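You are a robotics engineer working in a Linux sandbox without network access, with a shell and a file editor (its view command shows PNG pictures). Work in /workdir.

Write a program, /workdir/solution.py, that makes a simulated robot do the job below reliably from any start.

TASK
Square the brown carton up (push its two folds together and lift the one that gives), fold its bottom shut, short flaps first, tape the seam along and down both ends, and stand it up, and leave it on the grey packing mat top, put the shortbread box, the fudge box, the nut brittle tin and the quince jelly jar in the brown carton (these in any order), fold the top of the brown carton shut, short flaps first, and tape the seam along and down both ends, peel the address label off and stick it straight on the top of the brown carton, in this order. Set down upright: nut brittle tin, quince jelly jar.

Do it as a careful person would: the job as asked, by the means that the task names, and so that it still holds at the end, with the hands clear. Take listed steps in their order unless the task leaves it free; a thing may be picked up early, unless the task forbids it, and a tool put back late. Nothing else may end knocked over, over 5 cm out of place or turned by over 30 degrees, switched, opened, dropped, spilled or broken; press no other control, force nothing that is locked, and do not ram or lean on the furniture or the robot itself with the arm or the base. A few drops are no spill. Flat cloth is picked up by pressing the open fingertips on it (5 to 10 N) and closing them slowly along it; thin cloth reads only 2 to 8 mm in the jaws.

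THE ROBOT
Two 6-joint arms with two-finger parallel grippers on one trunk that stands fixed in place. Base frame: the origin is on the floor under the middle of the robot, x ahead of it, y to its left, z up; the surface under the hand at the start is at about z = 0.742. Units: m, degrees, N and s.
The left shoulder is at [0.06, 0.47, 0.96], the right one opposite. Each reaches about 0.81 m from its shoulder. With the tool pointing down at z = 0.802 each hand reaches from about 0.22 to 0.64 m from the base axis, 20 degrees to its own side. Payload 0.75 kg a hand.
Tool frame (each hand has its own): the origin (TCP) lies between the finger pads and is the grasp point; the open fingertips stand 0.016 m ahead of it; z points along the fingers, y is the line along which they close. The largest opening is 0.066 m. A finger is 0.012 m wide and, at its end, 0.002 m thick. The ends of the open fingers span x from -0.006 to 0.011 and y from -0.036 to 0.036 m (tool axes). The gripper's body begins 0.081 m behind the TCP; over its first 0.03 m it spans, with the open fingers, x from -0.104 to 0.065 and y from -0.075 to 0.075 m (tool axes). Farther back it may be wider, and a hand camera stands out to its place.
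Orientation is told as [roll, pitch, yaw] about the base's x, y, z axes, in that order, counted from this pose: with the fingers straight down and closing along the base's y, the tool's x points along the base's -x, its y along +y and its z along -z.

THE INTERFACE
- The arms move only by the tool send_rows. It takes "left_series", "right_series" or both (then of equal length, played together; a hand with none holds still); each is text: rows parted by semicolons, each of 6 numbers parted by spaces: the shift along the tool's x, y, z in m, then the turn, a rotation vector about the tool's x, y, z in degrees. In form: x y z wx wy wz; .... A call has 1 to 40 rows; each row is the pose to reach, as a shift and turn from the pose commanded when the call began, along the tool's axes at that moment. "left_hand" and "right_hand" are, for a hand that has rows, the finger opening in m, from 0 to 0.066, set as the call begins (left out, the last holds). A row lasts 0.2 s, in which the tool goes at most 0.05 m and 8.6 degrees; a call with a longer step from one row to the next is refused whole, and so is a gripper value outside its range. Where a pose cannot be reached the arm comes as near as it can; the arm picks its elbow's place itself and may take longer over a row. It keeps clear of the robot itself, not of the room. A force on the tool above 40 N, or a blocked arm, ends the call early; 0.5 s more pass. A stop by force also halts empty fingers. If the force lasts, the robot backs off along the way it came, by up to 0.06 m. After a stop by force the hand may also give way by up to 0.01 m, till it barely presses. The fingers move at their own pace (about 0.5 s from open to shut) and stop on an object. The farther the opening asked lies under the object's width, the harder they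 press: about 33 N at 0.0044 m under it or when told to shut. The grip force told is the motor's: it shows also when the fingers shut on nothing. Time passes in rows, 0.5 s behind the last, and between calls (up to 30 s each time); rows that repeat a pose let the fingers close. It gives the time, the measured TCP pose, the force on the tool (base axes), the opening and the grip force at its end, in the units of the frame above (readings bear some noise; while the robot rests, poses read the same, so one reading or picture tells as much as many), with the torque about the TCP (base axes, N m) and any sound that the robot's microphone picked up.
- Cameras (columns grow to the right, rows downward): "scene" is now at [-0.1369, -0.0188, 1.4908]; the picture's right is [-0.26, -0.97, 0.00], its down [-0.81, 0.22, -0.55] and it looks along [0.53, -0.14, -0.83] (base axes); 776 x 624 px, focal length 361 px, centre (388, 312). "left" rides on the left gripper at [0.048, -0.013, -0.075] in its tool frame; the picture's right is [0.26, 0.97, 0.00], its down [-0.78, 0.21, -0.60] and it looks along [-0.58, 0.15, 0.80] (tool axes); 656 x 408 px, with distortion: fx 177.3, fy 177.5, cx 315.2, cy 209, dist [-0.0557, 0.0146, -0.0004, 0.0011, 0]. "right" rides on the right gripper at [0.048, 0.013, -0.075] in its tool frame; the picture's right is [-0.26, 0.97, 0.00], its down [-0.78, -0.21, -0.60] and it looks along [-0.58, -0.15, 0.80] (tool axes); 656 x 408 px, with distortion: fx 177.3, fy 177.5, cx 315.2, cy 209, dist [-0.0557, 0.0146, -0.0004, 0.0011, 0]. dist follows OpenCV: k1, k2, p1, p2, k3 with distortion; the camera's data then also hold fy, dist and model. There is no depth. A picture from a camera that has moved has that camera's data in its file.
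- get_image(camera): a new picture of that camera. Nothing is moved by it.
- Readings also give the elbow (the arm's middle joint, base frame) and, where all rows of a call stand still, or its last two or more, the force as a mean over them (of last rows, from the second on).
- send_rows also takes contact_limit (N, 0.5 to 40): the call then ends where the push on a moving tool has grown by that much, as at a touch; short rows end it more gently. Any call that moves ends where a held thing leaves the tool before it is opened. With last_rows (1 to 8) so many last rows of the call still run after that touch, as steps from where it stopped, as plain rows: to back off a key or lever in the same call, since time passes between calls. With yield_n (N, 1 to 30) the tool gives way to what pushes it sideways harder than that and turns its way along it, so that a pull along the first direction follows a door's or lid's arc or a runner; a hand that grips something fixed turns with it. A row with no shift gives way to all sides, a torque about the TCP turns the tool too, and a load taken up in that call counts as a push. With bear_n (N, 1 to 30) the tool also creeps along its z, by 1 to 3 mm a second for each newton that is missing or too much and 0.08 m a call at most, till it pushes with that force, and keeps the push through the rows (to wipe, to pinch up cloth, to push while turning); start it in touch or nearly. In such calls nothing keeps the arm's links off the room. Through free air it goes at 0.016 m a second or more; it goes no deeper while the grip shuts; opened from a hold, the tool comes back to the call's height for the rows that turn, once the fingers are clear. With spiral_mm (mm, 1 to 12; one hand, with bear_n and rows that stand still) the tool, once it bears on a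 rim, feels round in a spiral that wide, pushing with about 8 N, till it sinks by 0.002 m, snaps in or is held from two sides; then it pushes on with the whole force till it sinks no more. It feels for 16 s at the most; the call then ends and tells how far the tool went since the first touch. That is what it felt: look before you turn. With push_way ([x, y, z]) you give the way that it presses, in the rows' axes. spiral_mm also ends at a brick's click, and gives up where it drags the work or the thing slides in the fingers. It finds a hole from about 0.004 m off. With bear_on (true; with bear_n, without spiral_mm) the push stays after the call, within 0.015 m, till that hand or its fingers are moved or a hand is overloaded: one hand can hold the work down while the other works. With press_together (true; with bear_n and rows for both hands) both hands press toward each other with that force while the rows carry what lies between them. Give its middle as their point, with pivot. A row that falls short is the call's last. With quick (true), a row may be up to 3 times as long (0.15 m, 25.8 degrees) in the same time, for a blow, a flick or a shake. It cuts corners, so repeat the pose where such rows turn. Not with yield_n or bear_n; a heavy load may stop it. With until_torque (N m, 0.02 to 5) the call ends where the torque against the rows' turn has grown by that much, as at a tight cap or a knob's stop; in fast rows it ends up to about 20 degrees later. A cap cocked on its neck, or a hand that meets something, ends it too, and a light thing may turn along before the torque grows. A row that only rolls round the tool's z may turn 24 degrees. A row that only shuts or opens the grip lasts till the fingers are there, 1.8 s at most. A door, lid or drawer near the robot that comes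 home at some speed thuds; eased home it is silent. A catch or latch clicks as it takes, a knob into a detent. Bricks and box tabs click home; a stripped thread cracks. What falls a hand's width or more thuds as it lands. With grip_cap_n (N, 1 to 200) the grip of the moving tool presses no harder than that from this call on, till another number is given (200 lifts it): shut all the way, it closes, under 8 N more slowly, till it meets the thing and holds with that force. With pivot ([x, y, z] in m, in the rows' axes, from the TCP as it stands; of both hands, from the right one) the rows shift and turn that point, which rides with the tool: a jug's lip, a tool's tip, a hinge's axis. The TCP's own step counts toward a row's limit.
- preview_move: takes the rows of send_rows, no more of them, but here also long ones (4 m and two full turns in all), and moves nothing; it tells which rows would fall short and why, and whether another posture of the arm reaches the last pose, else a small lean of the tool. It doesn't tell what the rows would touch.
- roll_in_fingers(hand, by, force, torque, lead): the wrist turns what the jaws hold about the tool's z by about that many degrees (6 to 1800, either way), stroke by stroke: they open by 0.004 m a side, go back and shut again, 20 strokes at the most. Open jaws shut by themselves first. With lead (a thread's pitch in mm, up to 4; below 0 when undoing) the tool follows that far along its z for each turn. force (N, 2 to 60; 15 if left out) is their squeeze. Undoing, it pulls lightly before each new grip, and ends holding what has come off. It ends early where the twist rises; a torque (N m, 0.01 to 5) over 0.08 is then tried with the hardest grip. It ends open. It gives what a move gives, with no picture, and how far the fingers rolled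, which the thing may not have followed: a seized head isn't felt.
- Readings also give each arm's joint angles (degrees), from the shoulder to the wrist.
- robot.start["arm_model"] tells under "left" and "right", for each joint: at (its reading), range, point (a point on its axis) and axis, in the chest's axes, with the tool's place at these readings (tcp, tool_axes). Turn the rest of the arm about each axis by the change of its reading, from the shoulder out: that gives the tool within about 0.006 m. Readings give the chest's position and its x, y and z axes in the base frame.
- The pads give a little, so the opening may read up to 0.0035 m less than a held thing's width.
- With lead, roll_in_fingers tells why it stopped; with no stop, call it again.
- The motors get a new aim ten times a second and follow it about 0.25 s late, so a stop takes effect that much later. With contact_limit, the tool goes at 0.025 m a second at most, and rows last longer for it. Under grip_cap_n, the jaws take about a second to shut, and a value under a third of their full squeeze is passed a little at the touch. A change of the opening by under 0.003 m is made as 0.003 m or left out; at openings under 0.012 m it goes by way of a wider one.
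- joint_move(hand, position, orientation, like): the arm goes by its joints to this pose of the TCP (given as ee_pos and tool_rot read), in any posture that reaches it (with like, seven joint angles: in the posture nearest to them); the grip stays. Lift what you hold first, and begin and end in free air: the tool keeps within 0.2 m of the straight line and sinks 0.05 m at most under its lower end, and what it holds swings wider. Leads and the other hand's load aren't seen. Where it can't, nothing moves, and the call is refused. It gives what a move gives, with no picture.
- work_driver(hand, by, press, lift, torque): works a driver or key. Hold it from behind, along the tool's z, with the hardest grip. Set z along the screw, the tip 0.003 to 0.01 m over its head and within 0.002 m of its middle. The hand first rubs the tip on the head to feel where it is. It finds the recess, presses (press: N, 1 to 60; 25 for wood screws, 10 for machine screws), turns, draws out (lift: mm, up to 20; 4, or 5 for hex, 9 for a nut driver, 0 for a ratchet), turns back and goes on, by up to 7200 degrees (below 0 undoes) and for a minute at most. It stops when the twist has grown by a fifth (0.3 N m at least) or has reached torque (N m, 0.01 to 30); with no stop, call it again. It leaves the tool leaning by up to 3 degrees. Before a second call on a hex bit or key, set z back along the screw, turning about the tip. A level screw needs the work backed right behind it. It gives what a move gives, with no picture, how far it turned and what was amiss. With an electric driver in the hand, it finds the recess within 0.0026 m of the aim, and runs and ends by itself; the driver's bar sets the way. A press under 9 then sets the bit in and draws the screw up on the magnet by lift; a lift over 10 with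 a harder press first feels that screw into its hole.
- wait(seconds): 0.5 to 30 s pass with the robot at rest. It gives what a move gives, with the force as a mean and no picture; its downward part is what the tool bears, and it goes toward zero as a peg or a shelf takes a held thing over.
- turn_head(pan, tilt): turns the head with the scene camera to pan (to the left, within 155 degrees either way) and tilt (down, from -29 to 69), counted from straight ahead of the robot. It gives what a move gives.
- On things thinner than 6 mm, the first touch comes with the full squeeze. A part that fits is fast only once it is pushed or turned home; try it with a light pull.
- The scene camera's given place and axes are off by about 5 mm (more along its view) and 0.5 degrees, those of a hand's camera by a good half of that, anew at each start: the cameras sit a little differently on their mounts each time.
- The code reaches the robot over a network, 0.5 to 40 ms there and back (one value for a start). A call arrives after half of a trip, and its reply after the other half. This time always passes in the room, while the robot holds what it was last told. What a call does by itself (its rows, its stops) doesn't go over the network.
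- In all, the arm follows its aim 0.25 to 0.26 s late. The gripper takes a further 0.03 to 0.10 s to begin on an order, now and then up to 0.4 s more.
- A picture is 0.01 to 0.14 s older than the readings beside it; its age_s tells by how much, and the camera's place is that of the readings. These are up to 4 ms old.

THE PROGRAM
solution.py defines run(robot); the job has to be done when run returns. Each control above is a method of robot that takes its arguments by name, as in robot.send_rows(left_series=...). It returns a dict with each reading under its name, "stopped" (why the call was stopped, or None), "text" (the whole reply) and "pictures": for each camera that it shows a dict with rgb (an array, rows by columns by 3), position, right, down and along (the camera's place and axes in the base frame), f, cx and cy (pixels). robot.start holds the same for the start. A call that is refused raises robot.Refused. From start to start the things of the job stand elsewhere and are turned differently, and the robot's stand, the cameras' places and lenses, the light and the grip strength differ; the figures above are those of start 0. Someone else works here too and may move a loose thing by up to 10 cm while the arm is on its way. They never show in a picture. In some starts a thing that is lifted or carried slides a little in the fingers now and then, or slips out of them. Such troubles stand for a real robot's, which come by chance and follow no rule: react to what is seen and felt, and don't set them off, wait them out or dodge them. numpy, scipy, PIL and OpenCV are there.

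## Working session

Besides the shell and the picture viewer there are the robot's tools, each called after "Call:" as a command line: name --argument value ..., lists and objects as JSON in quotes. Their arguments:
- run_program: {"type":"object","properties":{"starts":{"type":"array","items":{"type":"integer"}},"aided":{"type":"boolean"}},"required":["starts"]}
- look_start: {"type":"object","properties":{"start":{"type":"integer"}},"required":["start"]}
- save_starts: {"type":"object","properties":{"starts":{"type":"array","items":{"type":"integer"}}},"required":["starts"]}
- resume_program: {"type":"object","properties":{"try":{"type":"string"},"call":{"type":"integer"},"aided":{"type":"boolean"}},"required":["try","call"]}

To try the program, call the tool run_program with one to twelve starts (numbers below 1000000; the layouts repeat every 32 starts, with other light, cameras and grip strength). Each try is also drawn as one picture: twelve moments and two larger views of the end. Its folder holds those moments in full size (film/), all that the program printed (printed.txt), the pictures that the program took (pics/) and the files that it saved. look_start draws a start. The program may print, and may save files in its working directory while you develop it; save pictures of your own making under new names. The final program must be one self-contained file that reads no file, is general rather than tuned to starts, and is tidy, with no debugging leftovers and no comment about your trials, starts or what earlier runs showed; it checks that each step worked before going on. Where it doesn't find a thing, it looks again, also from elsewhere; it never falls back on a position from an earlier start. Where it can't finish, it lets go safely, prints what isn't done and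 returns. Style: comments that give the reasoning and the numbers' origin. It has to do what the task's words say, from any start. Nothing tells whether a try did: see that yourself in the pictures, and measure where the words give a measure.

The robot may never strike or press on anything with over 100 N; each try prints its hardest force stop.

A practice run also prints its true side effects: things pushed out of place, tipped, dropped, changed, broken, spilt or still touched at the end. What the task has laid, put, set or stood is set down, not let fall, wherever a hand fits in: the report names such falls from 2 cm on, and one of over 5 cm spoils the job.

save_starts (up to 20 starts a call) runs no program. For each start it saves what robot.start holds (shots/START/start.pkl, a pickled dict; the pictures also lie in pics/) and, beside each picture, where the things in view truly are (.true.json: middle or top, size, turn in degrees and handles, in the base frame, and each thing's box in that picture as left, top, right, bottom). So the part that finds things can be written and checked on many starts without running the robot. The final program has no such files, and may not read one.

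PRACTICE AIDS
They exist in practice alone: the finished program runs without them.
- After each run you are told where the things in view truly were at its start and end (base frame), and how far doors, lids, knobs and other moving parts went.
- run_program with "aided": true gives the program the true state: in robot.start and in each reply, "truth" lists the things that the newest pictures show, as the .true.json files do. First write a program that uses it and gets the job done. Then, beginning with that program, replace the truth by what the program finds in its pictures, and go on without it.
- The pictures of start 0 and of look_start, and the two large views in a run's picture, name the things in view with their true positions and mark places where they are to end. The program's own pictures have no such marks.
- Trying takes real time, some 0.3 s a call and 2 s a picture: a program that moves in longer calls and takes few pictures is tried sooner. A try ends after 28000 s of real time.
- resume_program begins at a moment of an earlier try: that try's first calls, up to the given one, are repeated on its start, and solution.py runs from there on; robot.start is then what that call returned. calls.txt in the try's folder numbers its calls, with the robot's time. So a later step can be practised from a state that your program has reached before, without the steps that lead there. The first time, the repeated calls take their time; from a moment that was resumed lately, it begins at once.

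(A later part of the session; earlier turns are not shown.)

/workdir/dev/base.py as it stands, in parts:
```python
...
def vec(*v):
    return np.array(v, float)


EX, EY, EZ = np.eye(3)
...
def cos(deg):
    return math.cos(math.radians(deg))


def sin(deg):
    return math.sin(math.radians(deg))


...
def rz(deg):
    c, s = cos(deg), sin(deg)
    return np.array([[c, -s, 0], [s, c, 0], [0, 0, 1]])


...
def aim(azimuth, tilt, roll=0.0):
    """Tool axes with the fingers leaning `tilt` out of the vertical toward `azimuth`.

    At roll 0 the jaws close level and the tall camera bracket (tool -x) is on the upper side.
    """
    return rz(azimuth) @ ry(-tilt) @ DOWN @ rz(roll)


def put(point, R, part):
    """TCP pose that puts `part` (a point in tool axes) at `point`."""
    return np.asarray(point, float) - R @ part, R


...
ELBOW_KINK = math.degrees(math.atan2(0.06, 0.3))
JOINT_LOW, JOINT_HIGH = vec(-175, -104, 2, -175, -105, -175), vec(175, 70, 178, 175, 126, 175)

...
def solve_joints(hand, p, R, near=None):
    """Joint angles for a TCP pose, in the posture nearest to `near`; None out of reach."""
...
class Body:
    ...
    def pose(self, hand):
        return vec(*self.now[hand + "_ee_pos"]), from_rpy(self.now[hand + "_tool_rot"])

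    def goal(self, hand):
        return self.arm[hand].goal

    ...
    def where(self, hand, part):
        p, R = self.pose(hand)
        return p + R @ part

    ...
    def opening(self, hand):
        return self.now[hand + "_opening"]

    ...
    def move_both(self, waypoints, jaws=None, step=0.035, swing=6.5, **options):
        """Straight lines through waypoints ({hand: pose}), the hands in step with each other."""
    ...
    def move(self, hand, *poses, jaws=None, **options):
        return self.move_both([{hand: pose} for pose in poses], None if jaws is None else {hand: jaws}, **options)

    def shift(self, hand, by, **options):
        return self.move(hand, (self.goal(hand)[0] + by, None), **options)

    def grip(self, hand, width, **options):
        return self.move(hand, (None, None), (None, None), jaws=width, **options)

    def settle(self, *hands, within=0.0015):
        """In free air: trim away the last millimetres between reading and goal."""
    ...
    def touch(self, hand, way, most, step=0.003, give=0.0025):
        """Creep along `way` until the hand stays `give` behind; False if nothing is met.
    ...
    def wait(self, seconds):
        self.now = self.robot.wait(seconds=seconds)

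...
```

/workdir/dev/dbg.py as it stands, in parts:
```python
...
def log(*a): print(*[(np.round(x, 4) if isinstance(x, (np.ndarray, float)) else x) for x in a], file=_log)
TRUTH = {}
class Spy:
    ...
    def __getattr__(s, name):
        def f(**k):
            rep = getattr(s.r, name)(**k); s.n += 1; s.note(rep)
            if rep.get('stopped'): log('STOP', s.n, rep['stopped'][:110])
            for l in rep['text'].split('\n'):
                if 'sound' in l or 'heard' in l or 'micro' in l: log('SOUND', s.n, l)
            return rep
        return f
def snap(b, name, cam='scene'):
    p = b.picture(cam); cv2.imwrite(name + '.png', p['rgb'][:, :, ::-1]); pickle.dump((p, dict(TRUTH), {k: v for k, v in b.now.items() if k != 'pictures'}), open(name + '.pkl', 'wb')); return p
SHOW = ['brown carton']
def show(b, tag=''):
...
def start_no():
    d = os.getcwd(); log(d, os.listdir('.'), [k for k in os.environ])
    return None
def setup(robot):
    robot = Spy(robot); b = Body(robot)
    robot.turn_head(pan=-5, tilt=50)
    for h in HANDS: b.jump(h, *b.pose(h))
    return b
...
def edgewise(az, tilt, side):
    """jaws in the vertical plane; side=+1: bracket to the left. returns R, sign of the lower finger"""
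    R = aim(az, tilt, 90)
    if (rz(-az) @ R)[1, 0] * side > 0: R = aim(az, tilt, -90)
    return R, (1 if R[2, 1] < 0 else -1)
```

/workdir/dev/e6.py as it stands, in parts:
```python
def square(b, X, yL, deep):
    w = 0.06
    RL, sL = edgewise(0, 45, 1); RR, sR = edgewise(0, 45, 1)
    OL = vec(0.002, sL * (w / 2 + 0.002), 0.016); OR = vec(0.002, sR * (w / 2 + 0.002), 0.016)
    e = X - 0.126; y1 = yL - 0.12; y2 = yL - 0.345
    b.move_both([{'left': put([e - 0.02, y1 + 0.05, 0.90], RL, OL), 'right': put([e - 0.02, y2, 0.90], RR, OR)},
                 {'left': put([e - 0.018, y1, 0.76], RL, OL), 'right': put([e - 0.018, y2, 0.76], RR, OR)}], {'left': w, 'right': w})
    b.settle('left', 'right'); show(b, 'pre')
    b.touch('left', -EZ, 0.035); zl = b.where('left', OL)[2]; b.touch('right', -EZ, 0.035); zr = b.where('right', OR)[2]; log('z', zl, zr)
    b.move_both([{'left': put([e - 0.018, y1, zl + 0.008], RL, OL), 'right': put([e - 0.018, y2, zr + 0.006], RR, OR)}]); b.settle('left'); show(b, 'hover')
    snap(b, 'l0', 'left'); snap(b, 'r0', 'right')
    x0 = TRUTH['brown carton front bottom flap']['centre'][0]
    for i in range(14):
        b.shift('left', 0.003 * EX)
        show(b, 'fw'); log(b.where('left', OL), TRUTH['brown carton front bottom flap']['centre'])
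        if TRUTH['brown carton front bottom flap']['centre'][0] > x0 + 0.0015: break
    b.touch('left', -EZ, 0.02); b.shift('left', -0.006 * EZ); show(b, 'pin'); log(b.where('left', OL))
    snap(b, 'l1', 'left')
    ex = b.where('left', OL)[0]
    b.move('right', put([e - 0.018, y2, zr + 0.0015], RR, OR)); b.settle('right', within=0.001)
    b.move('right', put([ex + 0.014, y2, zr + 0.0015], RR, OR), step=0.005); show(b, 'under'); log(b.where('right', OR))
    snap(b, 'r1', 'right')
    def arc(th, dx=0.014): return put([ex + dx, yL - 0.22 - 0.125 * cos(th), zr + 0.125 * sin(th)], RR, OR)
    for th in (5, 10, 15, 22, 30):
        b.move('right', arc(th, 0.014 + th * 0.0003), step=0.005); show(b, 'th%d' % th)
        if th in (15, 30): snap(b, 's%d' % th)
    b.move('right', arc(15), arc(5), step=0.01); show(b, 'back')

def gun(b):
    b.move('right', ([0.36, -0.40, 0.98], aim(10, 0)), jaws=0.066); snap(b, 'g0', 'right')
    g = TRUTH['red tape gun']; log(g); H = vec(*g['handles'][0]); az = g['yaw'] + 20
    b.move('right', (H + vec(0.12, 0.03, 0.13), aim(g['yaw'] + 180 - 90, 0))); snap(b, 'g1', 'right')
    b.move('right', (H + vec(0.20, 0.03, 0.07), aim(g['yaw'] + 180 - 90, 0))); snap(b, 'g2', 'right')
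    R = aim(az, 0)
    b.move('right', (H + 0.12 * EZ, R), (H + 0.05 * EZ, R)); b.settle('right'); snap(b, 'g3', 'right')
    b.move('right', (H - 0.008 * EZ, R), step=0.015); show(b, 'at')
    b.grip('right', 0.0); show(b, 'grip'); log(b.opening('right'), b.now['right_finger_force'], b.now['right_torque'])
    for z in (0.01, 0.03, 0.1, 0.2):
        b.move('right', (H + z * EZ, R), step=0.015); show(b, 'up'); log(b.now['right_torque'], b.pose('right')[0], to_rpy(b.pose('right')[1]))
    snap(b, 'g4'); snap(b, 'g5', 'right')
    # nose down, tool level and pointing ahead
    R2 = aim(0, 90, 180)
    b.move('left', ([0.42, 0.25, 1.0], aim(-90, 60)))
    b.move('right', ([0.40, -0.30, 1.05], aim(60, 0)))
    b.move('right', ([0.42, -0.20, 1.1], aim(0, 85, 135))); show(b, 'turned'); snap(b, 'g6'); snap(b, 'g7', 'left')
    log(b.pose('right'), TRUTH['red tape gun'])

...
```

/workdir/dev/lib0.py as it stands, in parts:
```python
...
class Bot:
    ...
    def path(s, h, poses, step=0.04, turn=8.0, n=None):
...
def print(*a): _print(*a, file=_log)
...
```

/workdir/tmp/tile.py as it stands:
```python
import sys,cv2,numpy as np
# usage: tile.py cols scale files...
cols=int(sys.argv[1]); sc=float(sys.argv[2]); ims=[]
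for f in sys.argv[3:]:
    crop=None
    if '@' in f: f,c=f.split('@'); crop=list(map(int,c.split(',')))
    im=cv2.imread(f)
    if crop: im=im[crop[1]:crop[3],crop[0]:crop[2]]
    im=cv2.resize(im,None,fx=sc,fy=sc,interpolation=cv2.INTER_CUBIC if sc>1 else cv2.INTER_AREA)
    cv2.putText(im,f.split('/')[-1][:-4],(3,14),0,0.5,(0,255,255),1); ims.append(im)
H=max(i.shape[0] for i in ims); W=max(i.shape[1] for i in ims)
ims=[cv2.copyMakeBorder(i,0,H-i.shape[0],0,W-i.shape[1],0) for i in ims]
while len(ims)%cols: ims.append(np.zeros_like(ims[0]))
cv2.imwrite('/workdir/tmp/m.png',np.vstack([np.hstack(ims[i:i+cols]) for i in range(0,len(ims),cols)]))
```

Call:
run_program --starts '[3,26]' --aided true

```text
start 3: the program ran to its end; ended at 39 s after 47 calls; force stops 0; side effects: none; picture: runs/013_start3/film.png
truly, at the start (base frame, m): grey packing mat top top [0.46, -0.11, 0.741], turned -90.0 degrees; shortbread box middle [0.375, 0.25, 0.76], turned -2.0 degrees; brown carton inside top [0.415, -0.035, 0.82], turned -90.0 degrees; fudge box middle [0.316, 0.156, 0.758], turned 25.0 degrees; nut brittle tin middle [0.424, 0.127, 0.771], turned -161.0 degrees; quince jelly jar middle [0.48, 0.274, 0.769], turned -54.0 degrees; address label middle [0.58, 0.2, 0.815], turned -90.0 degrees; brown carton front bottom flap middle [0.371, -0.035, 0.743], turned to 0.0 degrees (shut 90.0, open 0.0); brown carton left bottom flap middle [0.375, 0.0, 0.75], turned to 0.0 degrees (shut 90.0, open 0.0); brown carton back bottom flap middle [0.371, -0.185, 0.752], turned to 0.0 degrees (shut 90.0, open 0.0); brown carton left wall middle [0.46, 0.0, 0.75], turned to 2.0 degrees (shut 90.0, open 0.0); brown carton back wall middle [0.46, -0.185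, 0.752], turned to 178.0 degrees (shut 90.0, open 0.0); label feeder middle [0.606, 0.2, 0.777], turned -90.0 degrees; brown carton left top flap middle [0.545, 0.0, 0.75], turned to 0.0 degrees (shut 90.0, open 0.0); brown carton front top flap middle [0.549, -0.035, 0.743], turned to 0.0 degrees (shut 90.0, open 0.0); brown carton back top flap middle [0.549, -0.185, 0.752], turned to 0.0 degrees (shut 90.0, open 0.0)
truly, at the end (base frame, m): grey packing mat top top [0.46, -0.11, 0.741], turned -90.0 degrees; shortbread box middle [0.375, 0.25, 0.76], turned -2.0 degrees; brown carton inside top [0.415, -0.035, 0.82], turned -90.0 degrees; fudge box middle [0.316, 0.156, 0.758], turned 25.0 degrees; nut brittle tin middle [0.424, 0.127, 0.771], turned -161.0 degrees; quince jelly jar middle [0.48, 0.274, 0.769], turned -54.0 degrees; address label middle [0.58, 0.2, 0.815], turned -90.0 degrees; brown carton left bottom flap middle [0.375, 0.0, 0.75], turned to 0.0 degrees (shut 90.0, open 0.0); brown carton front bottom flap middle [0.371, -0.035, 0.743], turned to 0.0 degrees (shut 90.0, open 0.0); brown carton back bottom flap middle [0.371, -0.185, 0.752], turned to 0.0 degrees (shut 90.0, open 0.0); brown carton left wall middle [0.46, 0.0, 0.75], turned to 2.0 degrees (shut 90.0, open 0.0); brown carton back wall middle [0.46, -0.185, 0.752], turned to 178.0 degrees (shut 90.0, open 0.0); red tape gun middle [0.479, -0.413, 0.769], turned 5.0 degrees; brown carton left top flap middle [0.545, 0.0, 0.75], turned to 0.0 degrees (shut 90.0, open 0.0); brown carton front top flap middle [0.549, -0.035, 0.743], turned to 0.0 degrees (shut 90.0, open 0.0); brown carton back top flap middle [0.549, -0.185, 0.752], turned to 0.0 degrees (shut 90.0, open 0.0)
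truly, parts that move: brown carton front bottom flap turns from 90 (shut) to 0 (open) degrees: 0 at the start, 0 to 0 on the way, 0 at the end; brown carton left bottom flap turns from 90 (shut) to 0 (open) degrees: 0 at the start, 0 to 0 on the way, 0 at the end; brown carton back bottom flap turns from 90 (shut) to 0 (open) degrees: 0 at the start, 0 to 0 on the way, 0 at the end; brown carton left wall turns from 90 (shut) to 0 (open) degrees: 2 at the start, 2 to 2 on the way, 2 at the end; brown carton back wall turns from 90 (shut) to 0 (open) degrees: 178 at the start, 178 to 178 on the way, 178 at the end; brown carton left top flap turns from 90 (shut) to 0 (open) degrees: 0 at the start, 0 to 0 on the way, 0 at the end; brown carton front top flap turns from 90 (shut) to 0 (open) degrees: 0 at the start, 0 to 0 on the way, 0 at the end; brown carton back top flap turns from 90 (shut) to 0 (open) degrees: 0 at the start, 0 to 0 on the way, 0 at the end

start 26: the program ran to its end; ended at 35 s after 27 calls; force stops 0; side effects: parcel gun is still touched; picture: runs/013_start26/film.png
truly, at the start (base frame, m): grey packing mat top top [0.46, -0.11, 0.741], turned -90.0 degrees; shortbread box middle [0.315, 0.218, 0.76], turned 80.0 degrees; brown carton inside top [0.415, -0.035, 0.82], turned -90.0 degrees; fudge box middle [0.446, 0.148, 0.758], turned -69.0 degrees; nut brittle tin middle [0.624, 0.066, 0.772], turned 6.0 degrees; quince jelly jar middle [0.51, 0.304, 0.769], turned 175.0 degrees; address label middle [0.58, 0.2, 0.815], turned -90.0 degrees; brown carton back bottom flap middle [0.371, -0.185, 0.752], turned to 0.0 degrees (shut 90.0, open 0.0); brown carton front bottom flap middle [0.371, -0.035, 0.743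], turned to 0.0 degrees (shut 90.0, open 0.0); brown carton back wall middle [0.46, -0.185, 0.752], turned to 178.0 degrees (shut 90.0, open 0.0); brown carton left bottom flap middle [0.375, 0.0, 0.75], turned to 0.0 degrees (shut 90.0, open 0.0); brown carton left wall middle [0.46, 0.0, 0.75], turned to 2.0 degrees (shut 90.0, open 0.0); brown carton back top flap middle [0.549, -0.185, 0.752], turned to 0.0 degrees (shut 90.0, open 0.0); brown carton front top flap middle [0.549, -0.035, 0.743], turned to 0.0 degrees (shut 90.0, open 0.0); brown carton left top flap middle [0.545, 0.0, 0.75], turned to 0.0 degrees (shut 90.0, open 0.0); red tape gun middle [0.479, -0.413, 0.769], turned 5.0 degrees
truly, at the end (base frame, m): brown carton middle [0.46, -0.035, 0.743], turned -90.0 degrees; grey packing mat top top [0.46, -0.11, 0.741], turned -90.0 degrees; shortbread box middle [0.315, 0.218, 0.76], turned 80.0 degrees; brown carton inside top [0.415, -0.035, 0.82], turned -90.0 degrees; fudge box middle [0.446, 0.148, 0.758], turned -69.0 degrees; nut brittle tin middle [0.624, 0.066, 0.772], turned 6.0 degrees; quince jelly jar middle [0.51, 0.304, 0.769], turned 175.0 degrees; address label middle [0.58, 0.2, 0.815], turned -90.0 degrees; red tape gun middle [0.487, -0.293, 1.031], turned -38.0 degrees; label feeder middle [0.606, 0.2, 0.777], turned -90.0 degrees; brown carton back wall middle [0.46, -0.185, 0.752], turned to 178.0 degrees (shut 90.0, open 0.0); brown carton back bottom flap middle [0.371, -0.185, 0.752], turned to 0.0 degrees (shut 90.0, open 0.0); brown carton back top flap middle [0.549, -0.185, 0.752], turned to 0.0 degrees (shut 90.0, open 0.0); brown carton left wall middle [0.46, 0.0, 0.75], turned to 2.0 degrees (shut 90.0, open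 0.0); brown carton left bottom flap middle [0.375, 0.0, 0.75], turned to 0.0 degrees (shut 90.0, open 0.0); brown carton left top flap middle [0.545, 0.0, 0.75], turned to 0.0 degrees (shut 90.0, open 0.0)
truly, parts that move: brown carton back bottom flap turns from 90 (shut) to 0 (open) degrees: 0 at the start, 0 to 0 on the way, 0 at the end; brown carton front bottom flap turns from 90 (shut) to 0 (open) degrees: 0 at the start, 0 to 0 on the way, 0 at the end; brown carton back wall turns from 90 (shut) to 0 (open) degrees: 178 at the start, 178 to 178 on the way, 178 at the end; brown carton left bottom flap turns from 90 (shut) to 0 (open) degrees: 0 at the start, 0 to 0 on the way, 0 at the end; brown carton left wall turns from 90 (shut) to 0 (open) degrees: 2 at the start, 2 to 2 on the way, 2 at the end; brown carton back top flap turns from 90 (shut) to 0 (open) degrees: 0 at the start, 0 to 0 on the way, 0 at the end; brown carton front top flap turns from 90 (shut) to 0 (open) degrees: 0 at the start, 0 to 0 on the way, 0 at the end; brown carton left top flap turns from 90 (shut) to 0 (open) degrees: 0 at the start, 0 to 0 on the way, 0 at the end
```

```bash
cd /workdir && cat runs/013_start3/log.txt | tail -n +2; echo; cat runs/013_start26/log.txt | tail -n +2; python3 tmp/tile.py 2 1 runs/013_start26/g{0,1,2,3,5,7}.png
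```

```text
#7 pre wL2 | l e[ -1  50 133] F[-1  4  0] r e[  1   1 132] F[ 2  5 -1]
z 0.8903 0.8928
#14 hover wL2 | l e[  0  39 121] F[ 2 -9  0] r e[  9  -5 134] F[-1  1 -3]
#17 fw wL2 | l e[ -3  39 121] F[-1  1 -3] r e[  9  -4 134] F[ 0  1 -2]
[ 0.3139 -0.0019  1.0201] [0.371, -0.035, 0.743]
#18 fw wL2 | l e[ -3  40 122] F[-1  2 -2] r e[  9  -5 134] F[ 0  1 -3]
[ 0.3164 -0.001   1.0208] [0.371, -0.035, 0.743]
#19 fw wL2 | l e[ -3  40 125] F[-1  4 -3] r e[  9  -5 135] F[ 1  1 -2]
[ 0.3196 -0.0007  1.024 ] [0.371, -0.035, 0.743]
#20 fw wL2 | l e[ -4  41 128] F[-2  6 -2] r e[  9  -4 135] F[ 1  0 -2]
[ 0.3222 -0.0003  1.0266] [0.371, -0.035, 0.743]
#21 fw wL2 | l e[ -4  39 131] F[-2  8 -2] r e[  9  -4 135] F[ 1  1 -3]
[ 0.3252 -0.0019  1.0299] [0.371, -0.035, 0.743]
#22 fw wL2 | l e[ -4  38 130] F[-3  7 -3] r e[  9  -4 135] F[ 1  2 -3]
[ 0.3284 -0.0027  1.0291] [0.371, -0.035, 0.743]
#23 fw wL2 | l e[ -4  39 130] F[-3  8 -2] r e[  9  -4 135] F[ 1  1 -2]
[ 0.3314 -0.0017  1.0286] [0.371, -0.035, 0.743]
#24 fw wL2 | l e[ -4  39 129] F[-4  8 -1] r e[  9  -4 136] F[ 1  2 -1]
[ 0.3341 -0.0017  1.0282] [0.371, -0.035, 0.743]
#25 fw wL2 | l e[ -4  38 129] F[-3  8 -2] r e[  9  -4 136] F[ 0  1 -3]
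[ 0.3366 -0.0029  1.0279] [0.371, -0.035, 0.743]
#26 fw wL2 | l e[ -5  38 129] F[-3  7 -2] r e[  9  -4 136] F[ 1  2 -2]
[ 0.3388 -0.003   1.0276] [0.371, -0.035, 0.743]
#27 fw wL2 | l e[ -4  38 128] F[-3  7 -2] r e[  9  -4 136] F[ 0  0 -2]
[ 0.3426 -0.003   1.0274] [0.371, -0.035, 0.743]
#28 fw wL2 | l e[ -4  37 128] F[-3  8 -2] r e[  9  -4 136] F[ 0  1 -1]
[ 0.3461 -0.0041  1.0268] [0.371, -0.035, 0.743]
#29 fw wL2 | l e[ -4  37 128] F[-4  8 -3] r e[  9  -4 137] F[ 1  1 -2]
[ 0.3487 -0.0046  1.0274] [0.371, -0.035, 0.743]
#30 fw wL2 | l e[ -4  36 128] F[-2  8 -3] r e[  9  -4 137] F[ 1  2 -2]
[ 0.3516 -0.0052  1.0274] [0.371, -0.035, 0.743]
#32 pin wL2 | l e[ -4  34 130] F[ 2 -3  3] r e[  9  -4 137] F[ 1  1 -1]
[ 0.3514 -0.0067  1.0197]
#38 under wL2 | l e[ -5  35 128] F[ 1 -2  1] r e[  1  -3 131] F[-4 -3 -2]
[ 0.3645 -0.2709  1.0254]
#40 th5 wL2 | l e[ -4  35 128] F[ 0 -1  1] r e[  3  -3 133] F[-1 -1 -4]
#41 th10 wL2 | l e[ -4  35 128] F[ 1 -2  1] r e[  3  -3 132] F[ 0  0 -4]
#42 th15 wL2 | l e[ -4  35 128] F[ 0 -1  1] r e[  3  -5 135] F[-1 -2 -3]
#44 th22 wL2 | l e[ -4  35 128] F[ 0 -1  1] r e[  3  -6 138] F[-3 -4 -3]
#45 th30 wL2 | l e[ -4  35 127] F[ 0 -1  1] r e[  5  -7 139] F[-2 -3 -3]
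#47 back wL2 | l e[ -4  35 127] F[ 1 -1  0] r e[ -1  -3 126] F[4 4 2]

{'name': 'red tape gun', 'centre': [0.479, -0.413, 0.769], 'size': [0.307, 0.125, 0.058], 'yaw': 5.0, 'tilt': 0, 'foot_top_z': [0.74, 0.798], 'handles': [[0.387, -0.438, 0.769]], 'n': 5}
#15 at gun[0.479, -0.413, 0.769] y5 t0 | l e[ 0  0 -4] F[-1  1  0] r e[ 0 -1  0] F[1 0 2]
#16 grip gun[0.475, -0.405, 0.769] y13 t0 | l e[ 0  0 -4] F[-1  0  0] r e[ 1 -2 -1] F[ 2 -1  4]
0.0235 32.7 [0.06, 0.18, -0.11]
#17 up gun[0.469, -0.397, 0.778] y17 t5 | l e[ 0  0 -4] F[ 0 -1  1] r e[-3 -2 -2] F[ 0  0 -6]
[-0.18, -0.19, -0.06] [ 0.3845 -0.4399  0.7769] [ 0.2  0.5 24.5]
#18 up gun[0.468, -0.388, 0.789] y22 t9 | l e[ 0  0 -4] F[-1  1  1] r e[ 1 -1 -3] F[ 1  0 -8]
[-0.14, 0.09, -0.06] [ 0.3876 -0.4393  0.7961] [ 0.2  0.5 24.4]
#19 up gun[0.462, -0.384, 0.831] y25 t27 | l e[ 0  0 -4] F[0 2 1] r e[ 1 -1 -2] F[ 2  0 -7]
[-0.18, -0.03, -0.07] [ 0.3883 -0.4389  0.8667] [ 0.2  0.4 24.5]
#20 up gun[0.43, -0.389, 0.885] y34 t61 | l e[ 0  0 -4] F[-1  0  2] r e[ 0 -1 -5] F[ 1  0 -7]
[-0.14, 0.03, 0.0] [ 0.387  -0.4386  0.9645] [ 0.2  0.6 24.7]
#25 turned wL2 gun[0.487, -0.293, 1.031] y-38 t118 | l e[1 0 2] F[-3  0  0] r e[-1  0 -8] F[ 3  6 -5]
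(array([ 0.4192, -0.1997,  1.0922]), array([[ 0.0782,  0.0694,  0.9945],
       [ 0.6864, -0.7272, -0.0032],
       [ 0.723 ,  0.6829, -0.1045]])) {'name': 'red tape gun', 'centre': [0.487, -0.293, 1.031], 'size': [0.307, 0.125, 0.058], 'yaw': -38.0, 'tilt': 118, 'foot_top_z': [0.887, 1.176], 'handles': [[0.427, -0.233, 1.075]], 'n': 27}
```

View /workdir/tmp/m.png

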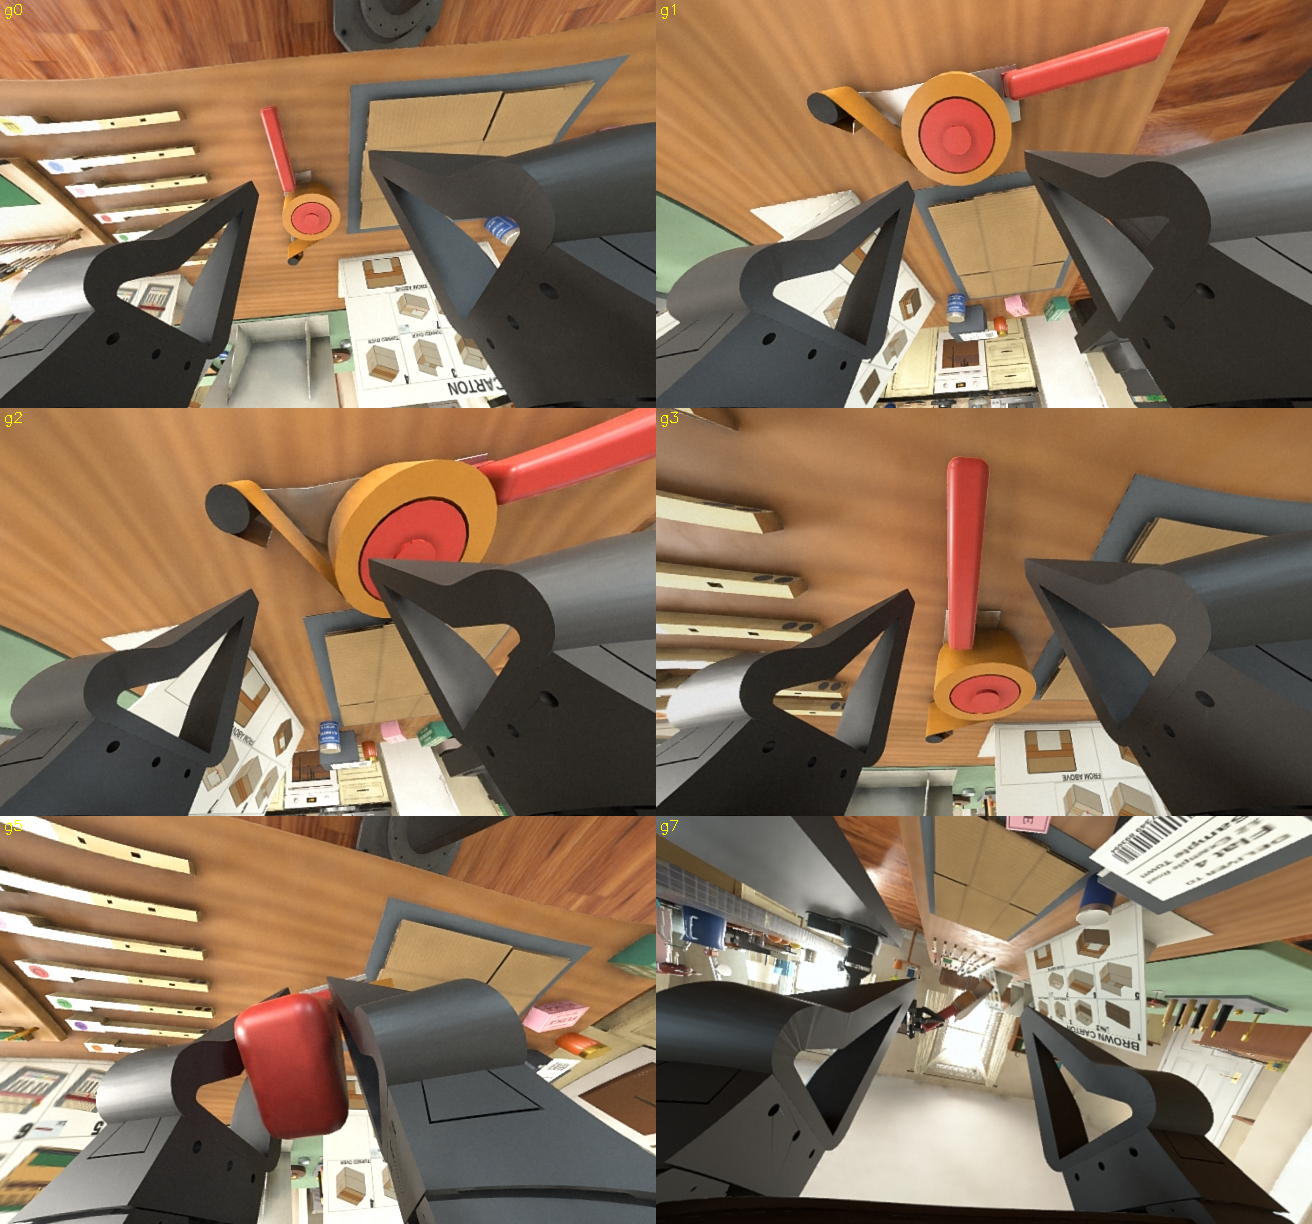

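```bash
cd /workdir && head -12 runs/013_start3/calls.txt | cut -c1-420; head -1 runs/013_start3/log.txt | cut -c1-600; python3 - <<'E'
import pickle
p,T,now=pickle.load(open('runs/013_start3/l0.pkl','rb'))
print(now['text']); print(now.keys())
E
```

```text
1 1.2 s turn_head
2 1.9 s joint_move
3 2.6 s joint_move
4 6.3 s send_rows
5 7.0 s send_rows
6 7.8 s send_rows
7 8.6 s send_rows
8 9.3 s send_rows
9 10.0 s send_rows
10 10.7 s send_rows
11 12.2 s send_rows
12 13.0 s send_rows
/workdir/runs/013_start3 ['log.txt', '.link', 'solution.py', 'printed.txt', 'pics'] ['NODE_EXTRA_CA_CERTS', 'CONTAINER_NAME', 'PWD', '_', 'TZ', 'OPENBLAS_NUM_THREADS', 'HOME', 'GIT_SSL_CAINFO', 'LANG', 'CLOUDSDK_CORE_CUSTOM_CA_CERTS_FILE', 'SSL_CERT_DIR', 'NIX_SSL_CERT_FILE', 'PYTHONPATH', 'TERM', 'CURL_CA_BUNDLE', 'SHLVL', 'SSL_CERT_FILE', 'PIP_CERT', 'REQUESTS_CA_BUNDLE', 'OMP_NUM_THREADS', 'AWS_CA_BUNDLE', 'PATH', 'HTTPLIB2_CA_CERTS', 'RUST_BACKTRACE', 'GRPC_DEFAULT_SSL_ROOTS_FILE_PATH', 'OLDPWD', 'LD_LIBRARY_PATH']
time_s: 14.4
left_ee_pos: [0.3273, -0.0044, 1.0531]
left_tool_rot: [-40.9, -4.4, 82.4]
left_wrist_force: [2.4, -9.2, 0.4]
left_mean force: [3.29, -9.19, 1.1]
left_torque: [-0.1, -0.04, -0.09]
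left_opening: 0.06
left_finger_force: 0.1
left_joint angles: [73.8, 26.7, 0.0, 62.8, -39.4, 78.2, 158.6]
left_elbow: [0.113, 0.2889, 1.2009]
right_ee_pos: [0.3359, -0.2725, 1.0669]
right_tool_rot: [-42.9, -1.9, 85.1]
right_wrist_force: [-0.8, 0.8, -3.0]
right_mean force: [0.15, 0.58, -3.25]
right_torque: [0.05, -0.12, 0.1]
right_opening: 0.06
right_finger_force: 0.2
right_joint angles: [55.6, -20.3, 0.0, 119.7, -41.1, 62.0, -14.9]
right_elbow: [0.0328, -0.51, 1.262]
left joints allow a turn about the tool's z of: [330.0, -10.0]
chest position: [0.0, -0.0, 0.96]
chest axes: [[1.0, 0.0, 0.0], [0.0, 1.0, 0.0], [0.0, 0.0, 1.0]]
head pan, tilt: [-4.9, 50.0]
dict_keys(['stopped', 'text', 'time_s', 'left_ee_pos', 'left_tool_rot', 'left_wrist_force', 'left_mean force', 'left_torque', 'left_opening', 'left_finger_force', 'left_joint angles', 'left_elbow', 'right_ee_pos', 'right_tool_rot', 'right_wrist_force', 'right_mean force', 'right_torque', 'right_opening', 'right_finger_force', 'right_joint angles', 'right_elbow', "left joints allow a turn about the tool's z of", 'chest position', 'chest axes', 'head pan, tilt', 'truth'])
```

View /workdir/runs/013_start3/s15.png

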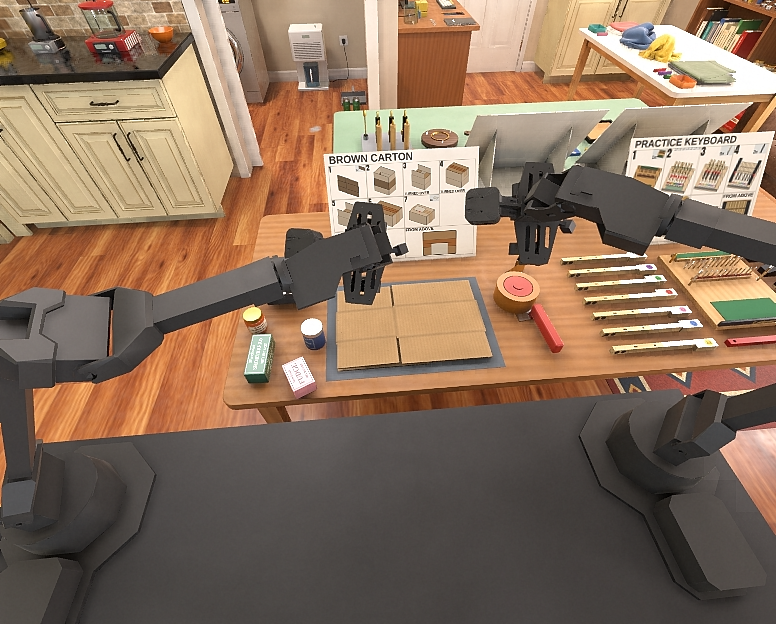

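```bash
cd /workdir && cat tmp/an2.py | head -30; cat > tmp/gun1.py <<'E'
import pickle,sys,cv2,numpy as np
sys.path.insert(0,'dev')
from base import *
def proj(p,P):
    d=np.asarray(P,float)-np.array(p['position']); c=np.stack([d@np.array(p[k]) for k in('right','down','along')],-1)
    x,y=c[...,0]/c[...,2],c[...,1]/c[...,2]
    k1,k2,p1,p2,k3=p.get('dist',[0]*5); r=x*x+y*y; f=1+k1*r+k2*r*r+k3*r**3
    return np.stack([(x*f+2*p1*x*y+p2*(r+2*x*x))*p['f']+p['cx'],(y*f+p1*(r+2*y*y)+2*p2*x*y)*p.get('fy',p['f'])+p['cy']],-1)
ims=[]
for n,z in (('g1',0.795),('g2',0.795),('g1',0.742),('g2',0.742)):
    p,T,now=pickle.load(open(f'runs/013_start26/{n}.pkl','rb'))
    g=T['red tape gun']; C=vec(*g['centre']); R=rz(g['yaw'])
    u,v=np.meshgrid(np.arange(-0.18,0.2,0.0004),np.arange(0.09,-0.09,-0.0004))
    P=C+u[...,None]*R[:,0]+v[...,None]*R[:,1]; P[...,2]=z
    m=proj(p,P).astype(np.float32)
    im=cv2.remap(p['rgb'][:,:,::-1].copy(),m[...,0],m[...,1],cv2.INTER_CUBIC)
    for a in np.arange(-0.15,0.2,0.05): cv2.line(im,(int((a+0.18)/0.0004),0),(int((a+0.18)/0.0004),450),(255,255,255),1)
    for a in (-0.05,0,0.05): cv2.line(im,(0,int((0.09-a)/0.0004)),(950,int((0.09-a)/0.0004)),(255,255,255),1)
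    ims.append(im)
cv2.imwrite('tmp/m.png',np.vstack([np.hstack(ims[:2]),np.hstack(ims[2:])]))
E
python3 tmp/gun1.py
```

```text
from L import *
import builtins,pickle; print=builtins.print
from scipy.optimize import least_squares
def proj(c,P,dR=np.eye(3),dp=np.zeros(3)):
    M=np.array([c['right'],c['down'],c['along']])@dR.T
    v=(np.asarray(P)-c['position']-dp)@M.T; x=v[...,0]/v[...,2]; y=v[...,1]/v[...,2]
    if 'dist' in c:
        k1,k2,p1,p2,k3=c['dist']; r=x*x+y*y; g=1+k1*r+k2*r*r
        x,y=x*g+2*p1*x*y+p2*(r+2*x*x), y*g+p1*(r+2*y*y)+2*p2*x*y
    return np.stack([c['cx']+c['f']*x,c['cy']+c.get('fy',c['f'])*y],-1)
if __name__=='__main__':
  ims=[]
  for s in (3,14,26):
    D=pickle.load(open(f'../runs/010_start{s}/D.pkl','rb'))
    X,yL={3:(0.46,0.075),14:(0.41,0.125),26:(0.46,0.075)}[s]
    for i in (1,17,33):
        c,t=D[i][2]['right']
        if s==3 and i==1: print(list(t.values())[:2])
        im=c['rgb'][:,:,::-1].copy()
        for y0,y1,z in ((yL,yL-0.37,0.753),):
            P=np.array([[X-0.126,y0,z],[X+0.126,y0,z],[X+0.126,y1,z],[X-0.126,y1,z],[X-0.126,y0,z]])
            P=np.vstack([np.linspace(P[k],P[k+1],20) for k in range(4)])
            cv2.polylines(im,[np.int32(proj(c,P))],False,(255,0,0),1)
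        ims.append(im[:300,100:620])
  cv2.imwrite('m.png',np.vstack([np.hstack(ims[i:i+3]) for i in (0,3,6)]))
```

View /workdir/tmp/m.png

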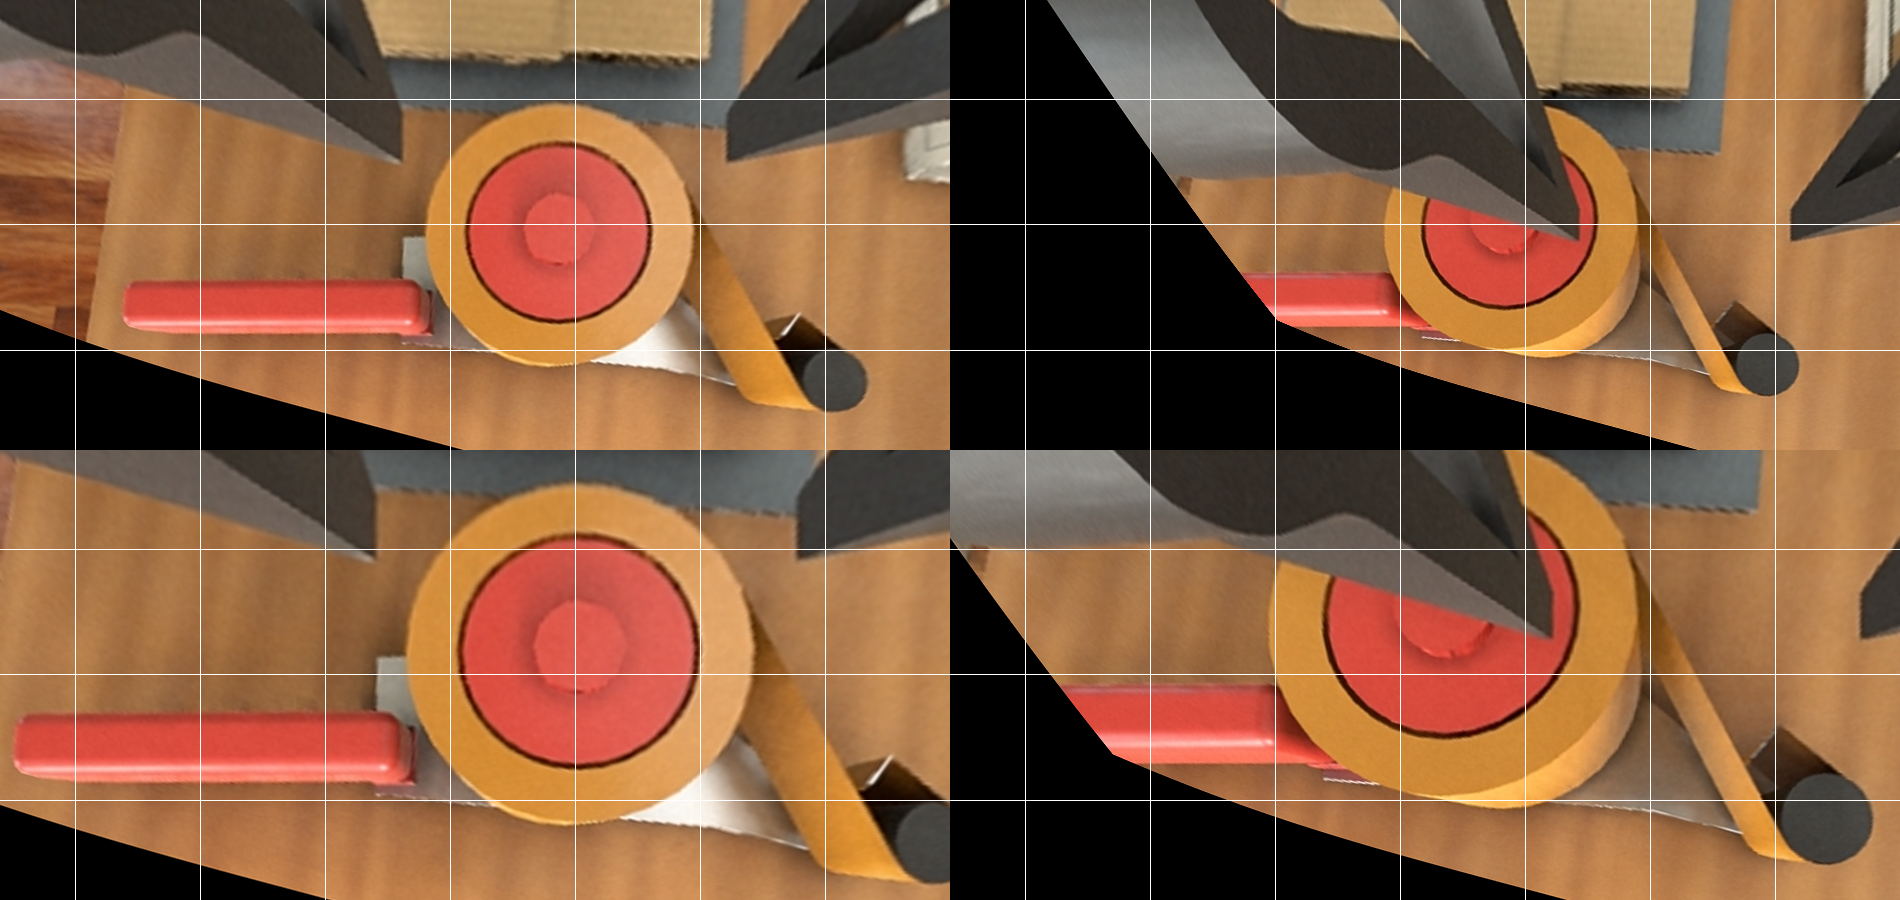

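```bash
cd /workdir
python3 - <<'E'
s=open('dev/dbg.py').read()
s=s.replace("""    d = os.getcwd(); log(d, os.listdir('.'), [k for k in os.environ])
    return None""","""    return int(os.getcwd().split('start')[-1].split('_')[0])""")
s=s.replace("""            for l in rep['text'].split('\\n'):
                if 'sound' in l or 'heard' in l or 'micro' in l: log('SOUND', s.n, l)""","""            for l in rep['text'].split('\\n'):
                if l and not l.startswith(('time_s', 'left_', 'right_', 'chest', 'head pan')): log('TEXT', s.n, l[:300])
            if name == 'send_rows': s.last = k""")
open('dev/dbg.py','w').write(s)
s=open('dev/base.py').read()
s=s.replace("vec(-175, -104, 2, -175, -105, -175), vec(175, 70, 178, 175, 126, 175)","vec(-165, -100, 5, -165, -100, -165), vec(165, 70, 170, 165, 122, 165)")
open('dev/base.py','w').write(s)
E
python3 - <<'E'
import pickle
d=pickle.load(open('/workdir/shots/3/start.pkl','rb'))
for j in d['arm_model']['left']['joints'] if isinstance(d['arm_model']['left'],dict) and 'joints' in d['arm_model']['left'] else [d['arm_model']['left']]: print(j)
E
cat > tmp/k1.py <<'E'
import sys; sys.path.insert(0,'/workdir/dev')
from base import *
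np.set_printoptions(precision=0,suppress=True)
def gunR(t,phi):
    x=-t*cos(phi)-EZ*sin(phi); y=EZ*cos(phi)-t*sin(phi); return np.stack([x,y,np.cross(x,y)],1)
for al,roll in ((0,0),(40,0),(25,180),(0,180)):
    R0=aim(0,al,roll); tcp=vec(-0.075,-0.027,-0.005); part=R0.T@(vec(0.11,-0.058,0)-tcp)
    print(al,roll,'pick',solve_joints('right',vec(0.435,-0.43,0.765),aim(5,al,roll)))
    for x,phi in ((0.55,50),(0.4,50),(0.4,100),(0.4,160)):
        R=gunR(-EX,phi)@R0; print('  ',x,phi,solve_joints('right',*put([x,-0.22,0.765],R,part)))
for side in (1,-1):
  for az in (0,-30):
    R=aim(az,45,90*side); print(side,az,R[:,0].round(1).tolist(),solve_joints('left',vec(0.33,-0.05,0.77),R),solve_joints('right',vec(0.33,-0.27,0.77),R))
E
python3 tmp/k1.py
```

```text
{'at': [50.16, 6.66, 0.0, 80.18, 0.0, 94.07, 49.92], 'range': [[-175.0, 175.0], [-104.0, 70.0], [0.0, 0.0], [2.0, 178.0], [-175.0, 175.0], [-105.0, 126.0], [-175.0, 175.0]], 'point': [[0.06, 0.47, -0.048], [0.06, 0.47, 0.0], [0.06, 0.47, 0.0], [0.1202, 0.3979, 0.2911], [0.2481, 0.2445, 0.3021], [0.3121, 0.1679, 0.3076], [0.311, 0.1691, 0.2029]], 'axis': [[0.0, 0.0, -1.0], [0.7679, 0.6406, 0.0], [0.0, 0.0, 0.0], [0.7679, 0.6406, 0.0], [-0.6396, 0.7667, -0.0551], [0.7679, 0.6406, 0.0], [0.0101, -0.0122, 0.9999]], 'slides': [False, False, False, False, False, False, False], 'tcp': [0.3101, 0.1703, 0.1079], 'tool_axes': [[-1.0, 0.0034, 0.0093], [0.0035, 0.9999, 0.0121], [-0.0093, 0.0122, -0.9999]]}
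0 0 pick [  6.  27. 114.   0.  39.   1.]
   0.55 50 [  8.  35. 109.  96.  85.  -4.]
   0.4 50 [ 13.  22. 142. 102.  87. -24.]
   0.4 100 [  8.  34. 107.  96.  85.  49.]
   0.4 160 [  6.  71.  60.  94.  86. 118.]
40 0 pick [   7.   24.  142. -178.   26.  179.]
   0.55 50 [ 18.  12. 124. 101.  38.   4.]
   0.4 50 [ 32.  -9. 152. 126.  32. -14.]
   0.4 100 [13. 23. 95. 56. 69. 83.]
   0.4 160 None
25 180 pick [   6.   21.  133.  -71.    1. -108.]
   0.55 50 [ 12.  20. 121. 100.  57. 179.]
   0.4 50 [ 21.   1. 151. 116.  56. 163.]
   0.4 100 [  10.   26.  101.   73.   71. -112.]
   0.4 160 None
0 180 pick [   6.   27.  114.    0.   39. -179.]
   0.55 50 [  8.  35. 109.  96.  85. 176.]
   0.4 50 [ 13.  22. 142. 102.  87. 156.]
   0.4 100 [   8.   34.  107.   96.   85. -131.]
   0.4 160 [  6.  71.  60.  94.  86. -62.]
1 0 [-0.0, 1.0, -0.0] [ 76.  57.  66. -54.  58.  17.] [  57.   25.  144. -112.   40. -104.]
1 -30 [0.5, 0.9, -0.0] [ 72.  47.  88. -74.  29.  14.] [  61.   30.  129.  -69.   49. -118.]
-1 0 [-0.0, -1.0, -0.0] [  76.   57.   66.  -54.   58. -163.] [  57.   25.  144. -112.   40.   76.]
-1 -30 [-0.5, -0.9, -0.0] [  72.   47.   88.  -74.   29. -166.] [ 61.  30. 129. -69.  49.  62.]
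```

```bash
cd /workdir && python3 - <<'E'
s=open('dev/e6.py').read()
s=s[:s.index('def gun(b)')]
s=s.replace("edgewise(0, 45, 1); RR, sR = edgewise(0, 45, 1)","edgewise(0, 45, -1); RR, sR = edgewise(0, 45, -1)")
s+='''
def gunR(t, phi):
    x = -t * cos(phi) - EZ * sin(phi); y = EZ * cos(phi) - t * sin(phi); return np.stack([x, y, np.cross(x, y)], 1)

def gun(b, al, X, yL):
    b.move_both([{'right': ([0.36, -0.40, 0.98], aim(5, 0)), 'left': ([X, yL - 0.1, 0.9], aim(-90, 30))}], {'right': 0.045, 'left': 0.06}); snap(b, 'g0', 'right'); snap(b, 'g00')
    g = TRUTH['red tape gun']; G = rz(g['yaw']); roll = vec(*g['centre']) + G @ vec(0.0305, 0.009, 0)
    tcp = roll + G @ vec(-0.078 if al == 0 else -0.085, -0.027, -0.006); R = aim(g['yaw'], al)
    part = R.T @ (roll + G @ vec(0.11, -0.058, 0) - tcp); Rg = G.T @ R
    b.move_both([{'right': (tcp - 0.06 * R[:, 2], R), 'left': ([X, yL - 0.1, 0.785], None)}]); b.settle('right')
    b.touch('left', -EZ, 0.04); b.shift('left', -0.008 * EZ)
    b.move('right', (tcp, R), step=0.015); show(b, 'at')
    b.grip('right', 0.0); show(b, 'grip'); log(b.opening('right'), b.now['right_finger_force'], b.now['right_torque']); snap(b, 'g1', 'right')
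    for z in (0.02, 0.06, 0.15):
        b.move('right', (tcp + z * EZ, R), step=0.015); show(b, 'up'); log(b.now['right_torque'], b.opening('right'))
    b.wait(3); show(b, 'wait'); snap(b, 'g2', 'right')
    def at(x, z, phi): return put([x, yL - 0.29, z], gunR(-EX, phi) @ Rg, part)
    b.move('right', (vec(0.40, -0.35, 1.02), aim(-20, al)), (vec(0.42, -0.3, 1.05), gunR(-EX, 50) @ Rg), at(X + 0.08, 0.80, 50)); b.settle('right'); show(b, 'use'); log(TRUTH['red tape gun'], b.opening('right'), b.pose('right')); snap(b, 'g3'); snap(b, 'g3l', 'left'); snap(b, 'g3r', 'right')
    b.touch('right', -EZ, 0.07); show(b, 'touch'); log(b.where('right', part))
    b.shift('right', -0.004 * EZ); z = (b.goal('right')[0] + b.goal('right')[1] @ part)[2]
    for dx in (0.06, 0.03, 0.0, -0.03, -0.06):
        b.move('right', at(X + dx, z, 50), step=0.008); show(b, 'roll'); log(b.opening('right'), b.now['right_torque'])
    snap(b, 'g4'); snap(b, 'g4l', 'left')
    for phi in (80, 110, 130, 140, 150):
        b.move('right', at(X - 0.06, z, phi), step=0.015); show(b, 'phi%d' % phi); log(b.opening('right'), b.now['right_torque'], TRUTH['red tape gun'])
    snap(b, 'g5'); snap(b, 'g5l', 'left')
    b.move('right', at(X - 0.075, z + 0.005, 150), step=0.008); show(b, 'pull')
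    b.move('right', at(X - 0.09, z + 0.08, 140), step=0.015); show(b, 'off'); snap(b, 'g6'); snap(b, 'g6l', 'left')

def run(robot):
    s = start_no()
    b = setup(robot); m = TRUTH['grey packing mat top']['top']
    if s == 3: square(b, m[0], m[1] + 0.185, False)
    else: SHOW[:] = ['red tape gun']; gun(b, 0 if s == 26 else 40, m[0], m[1] + 0.185)
'''
open('dev/e6.py','w').write(s)
E
./mk e6
```

```text
(no output)
```

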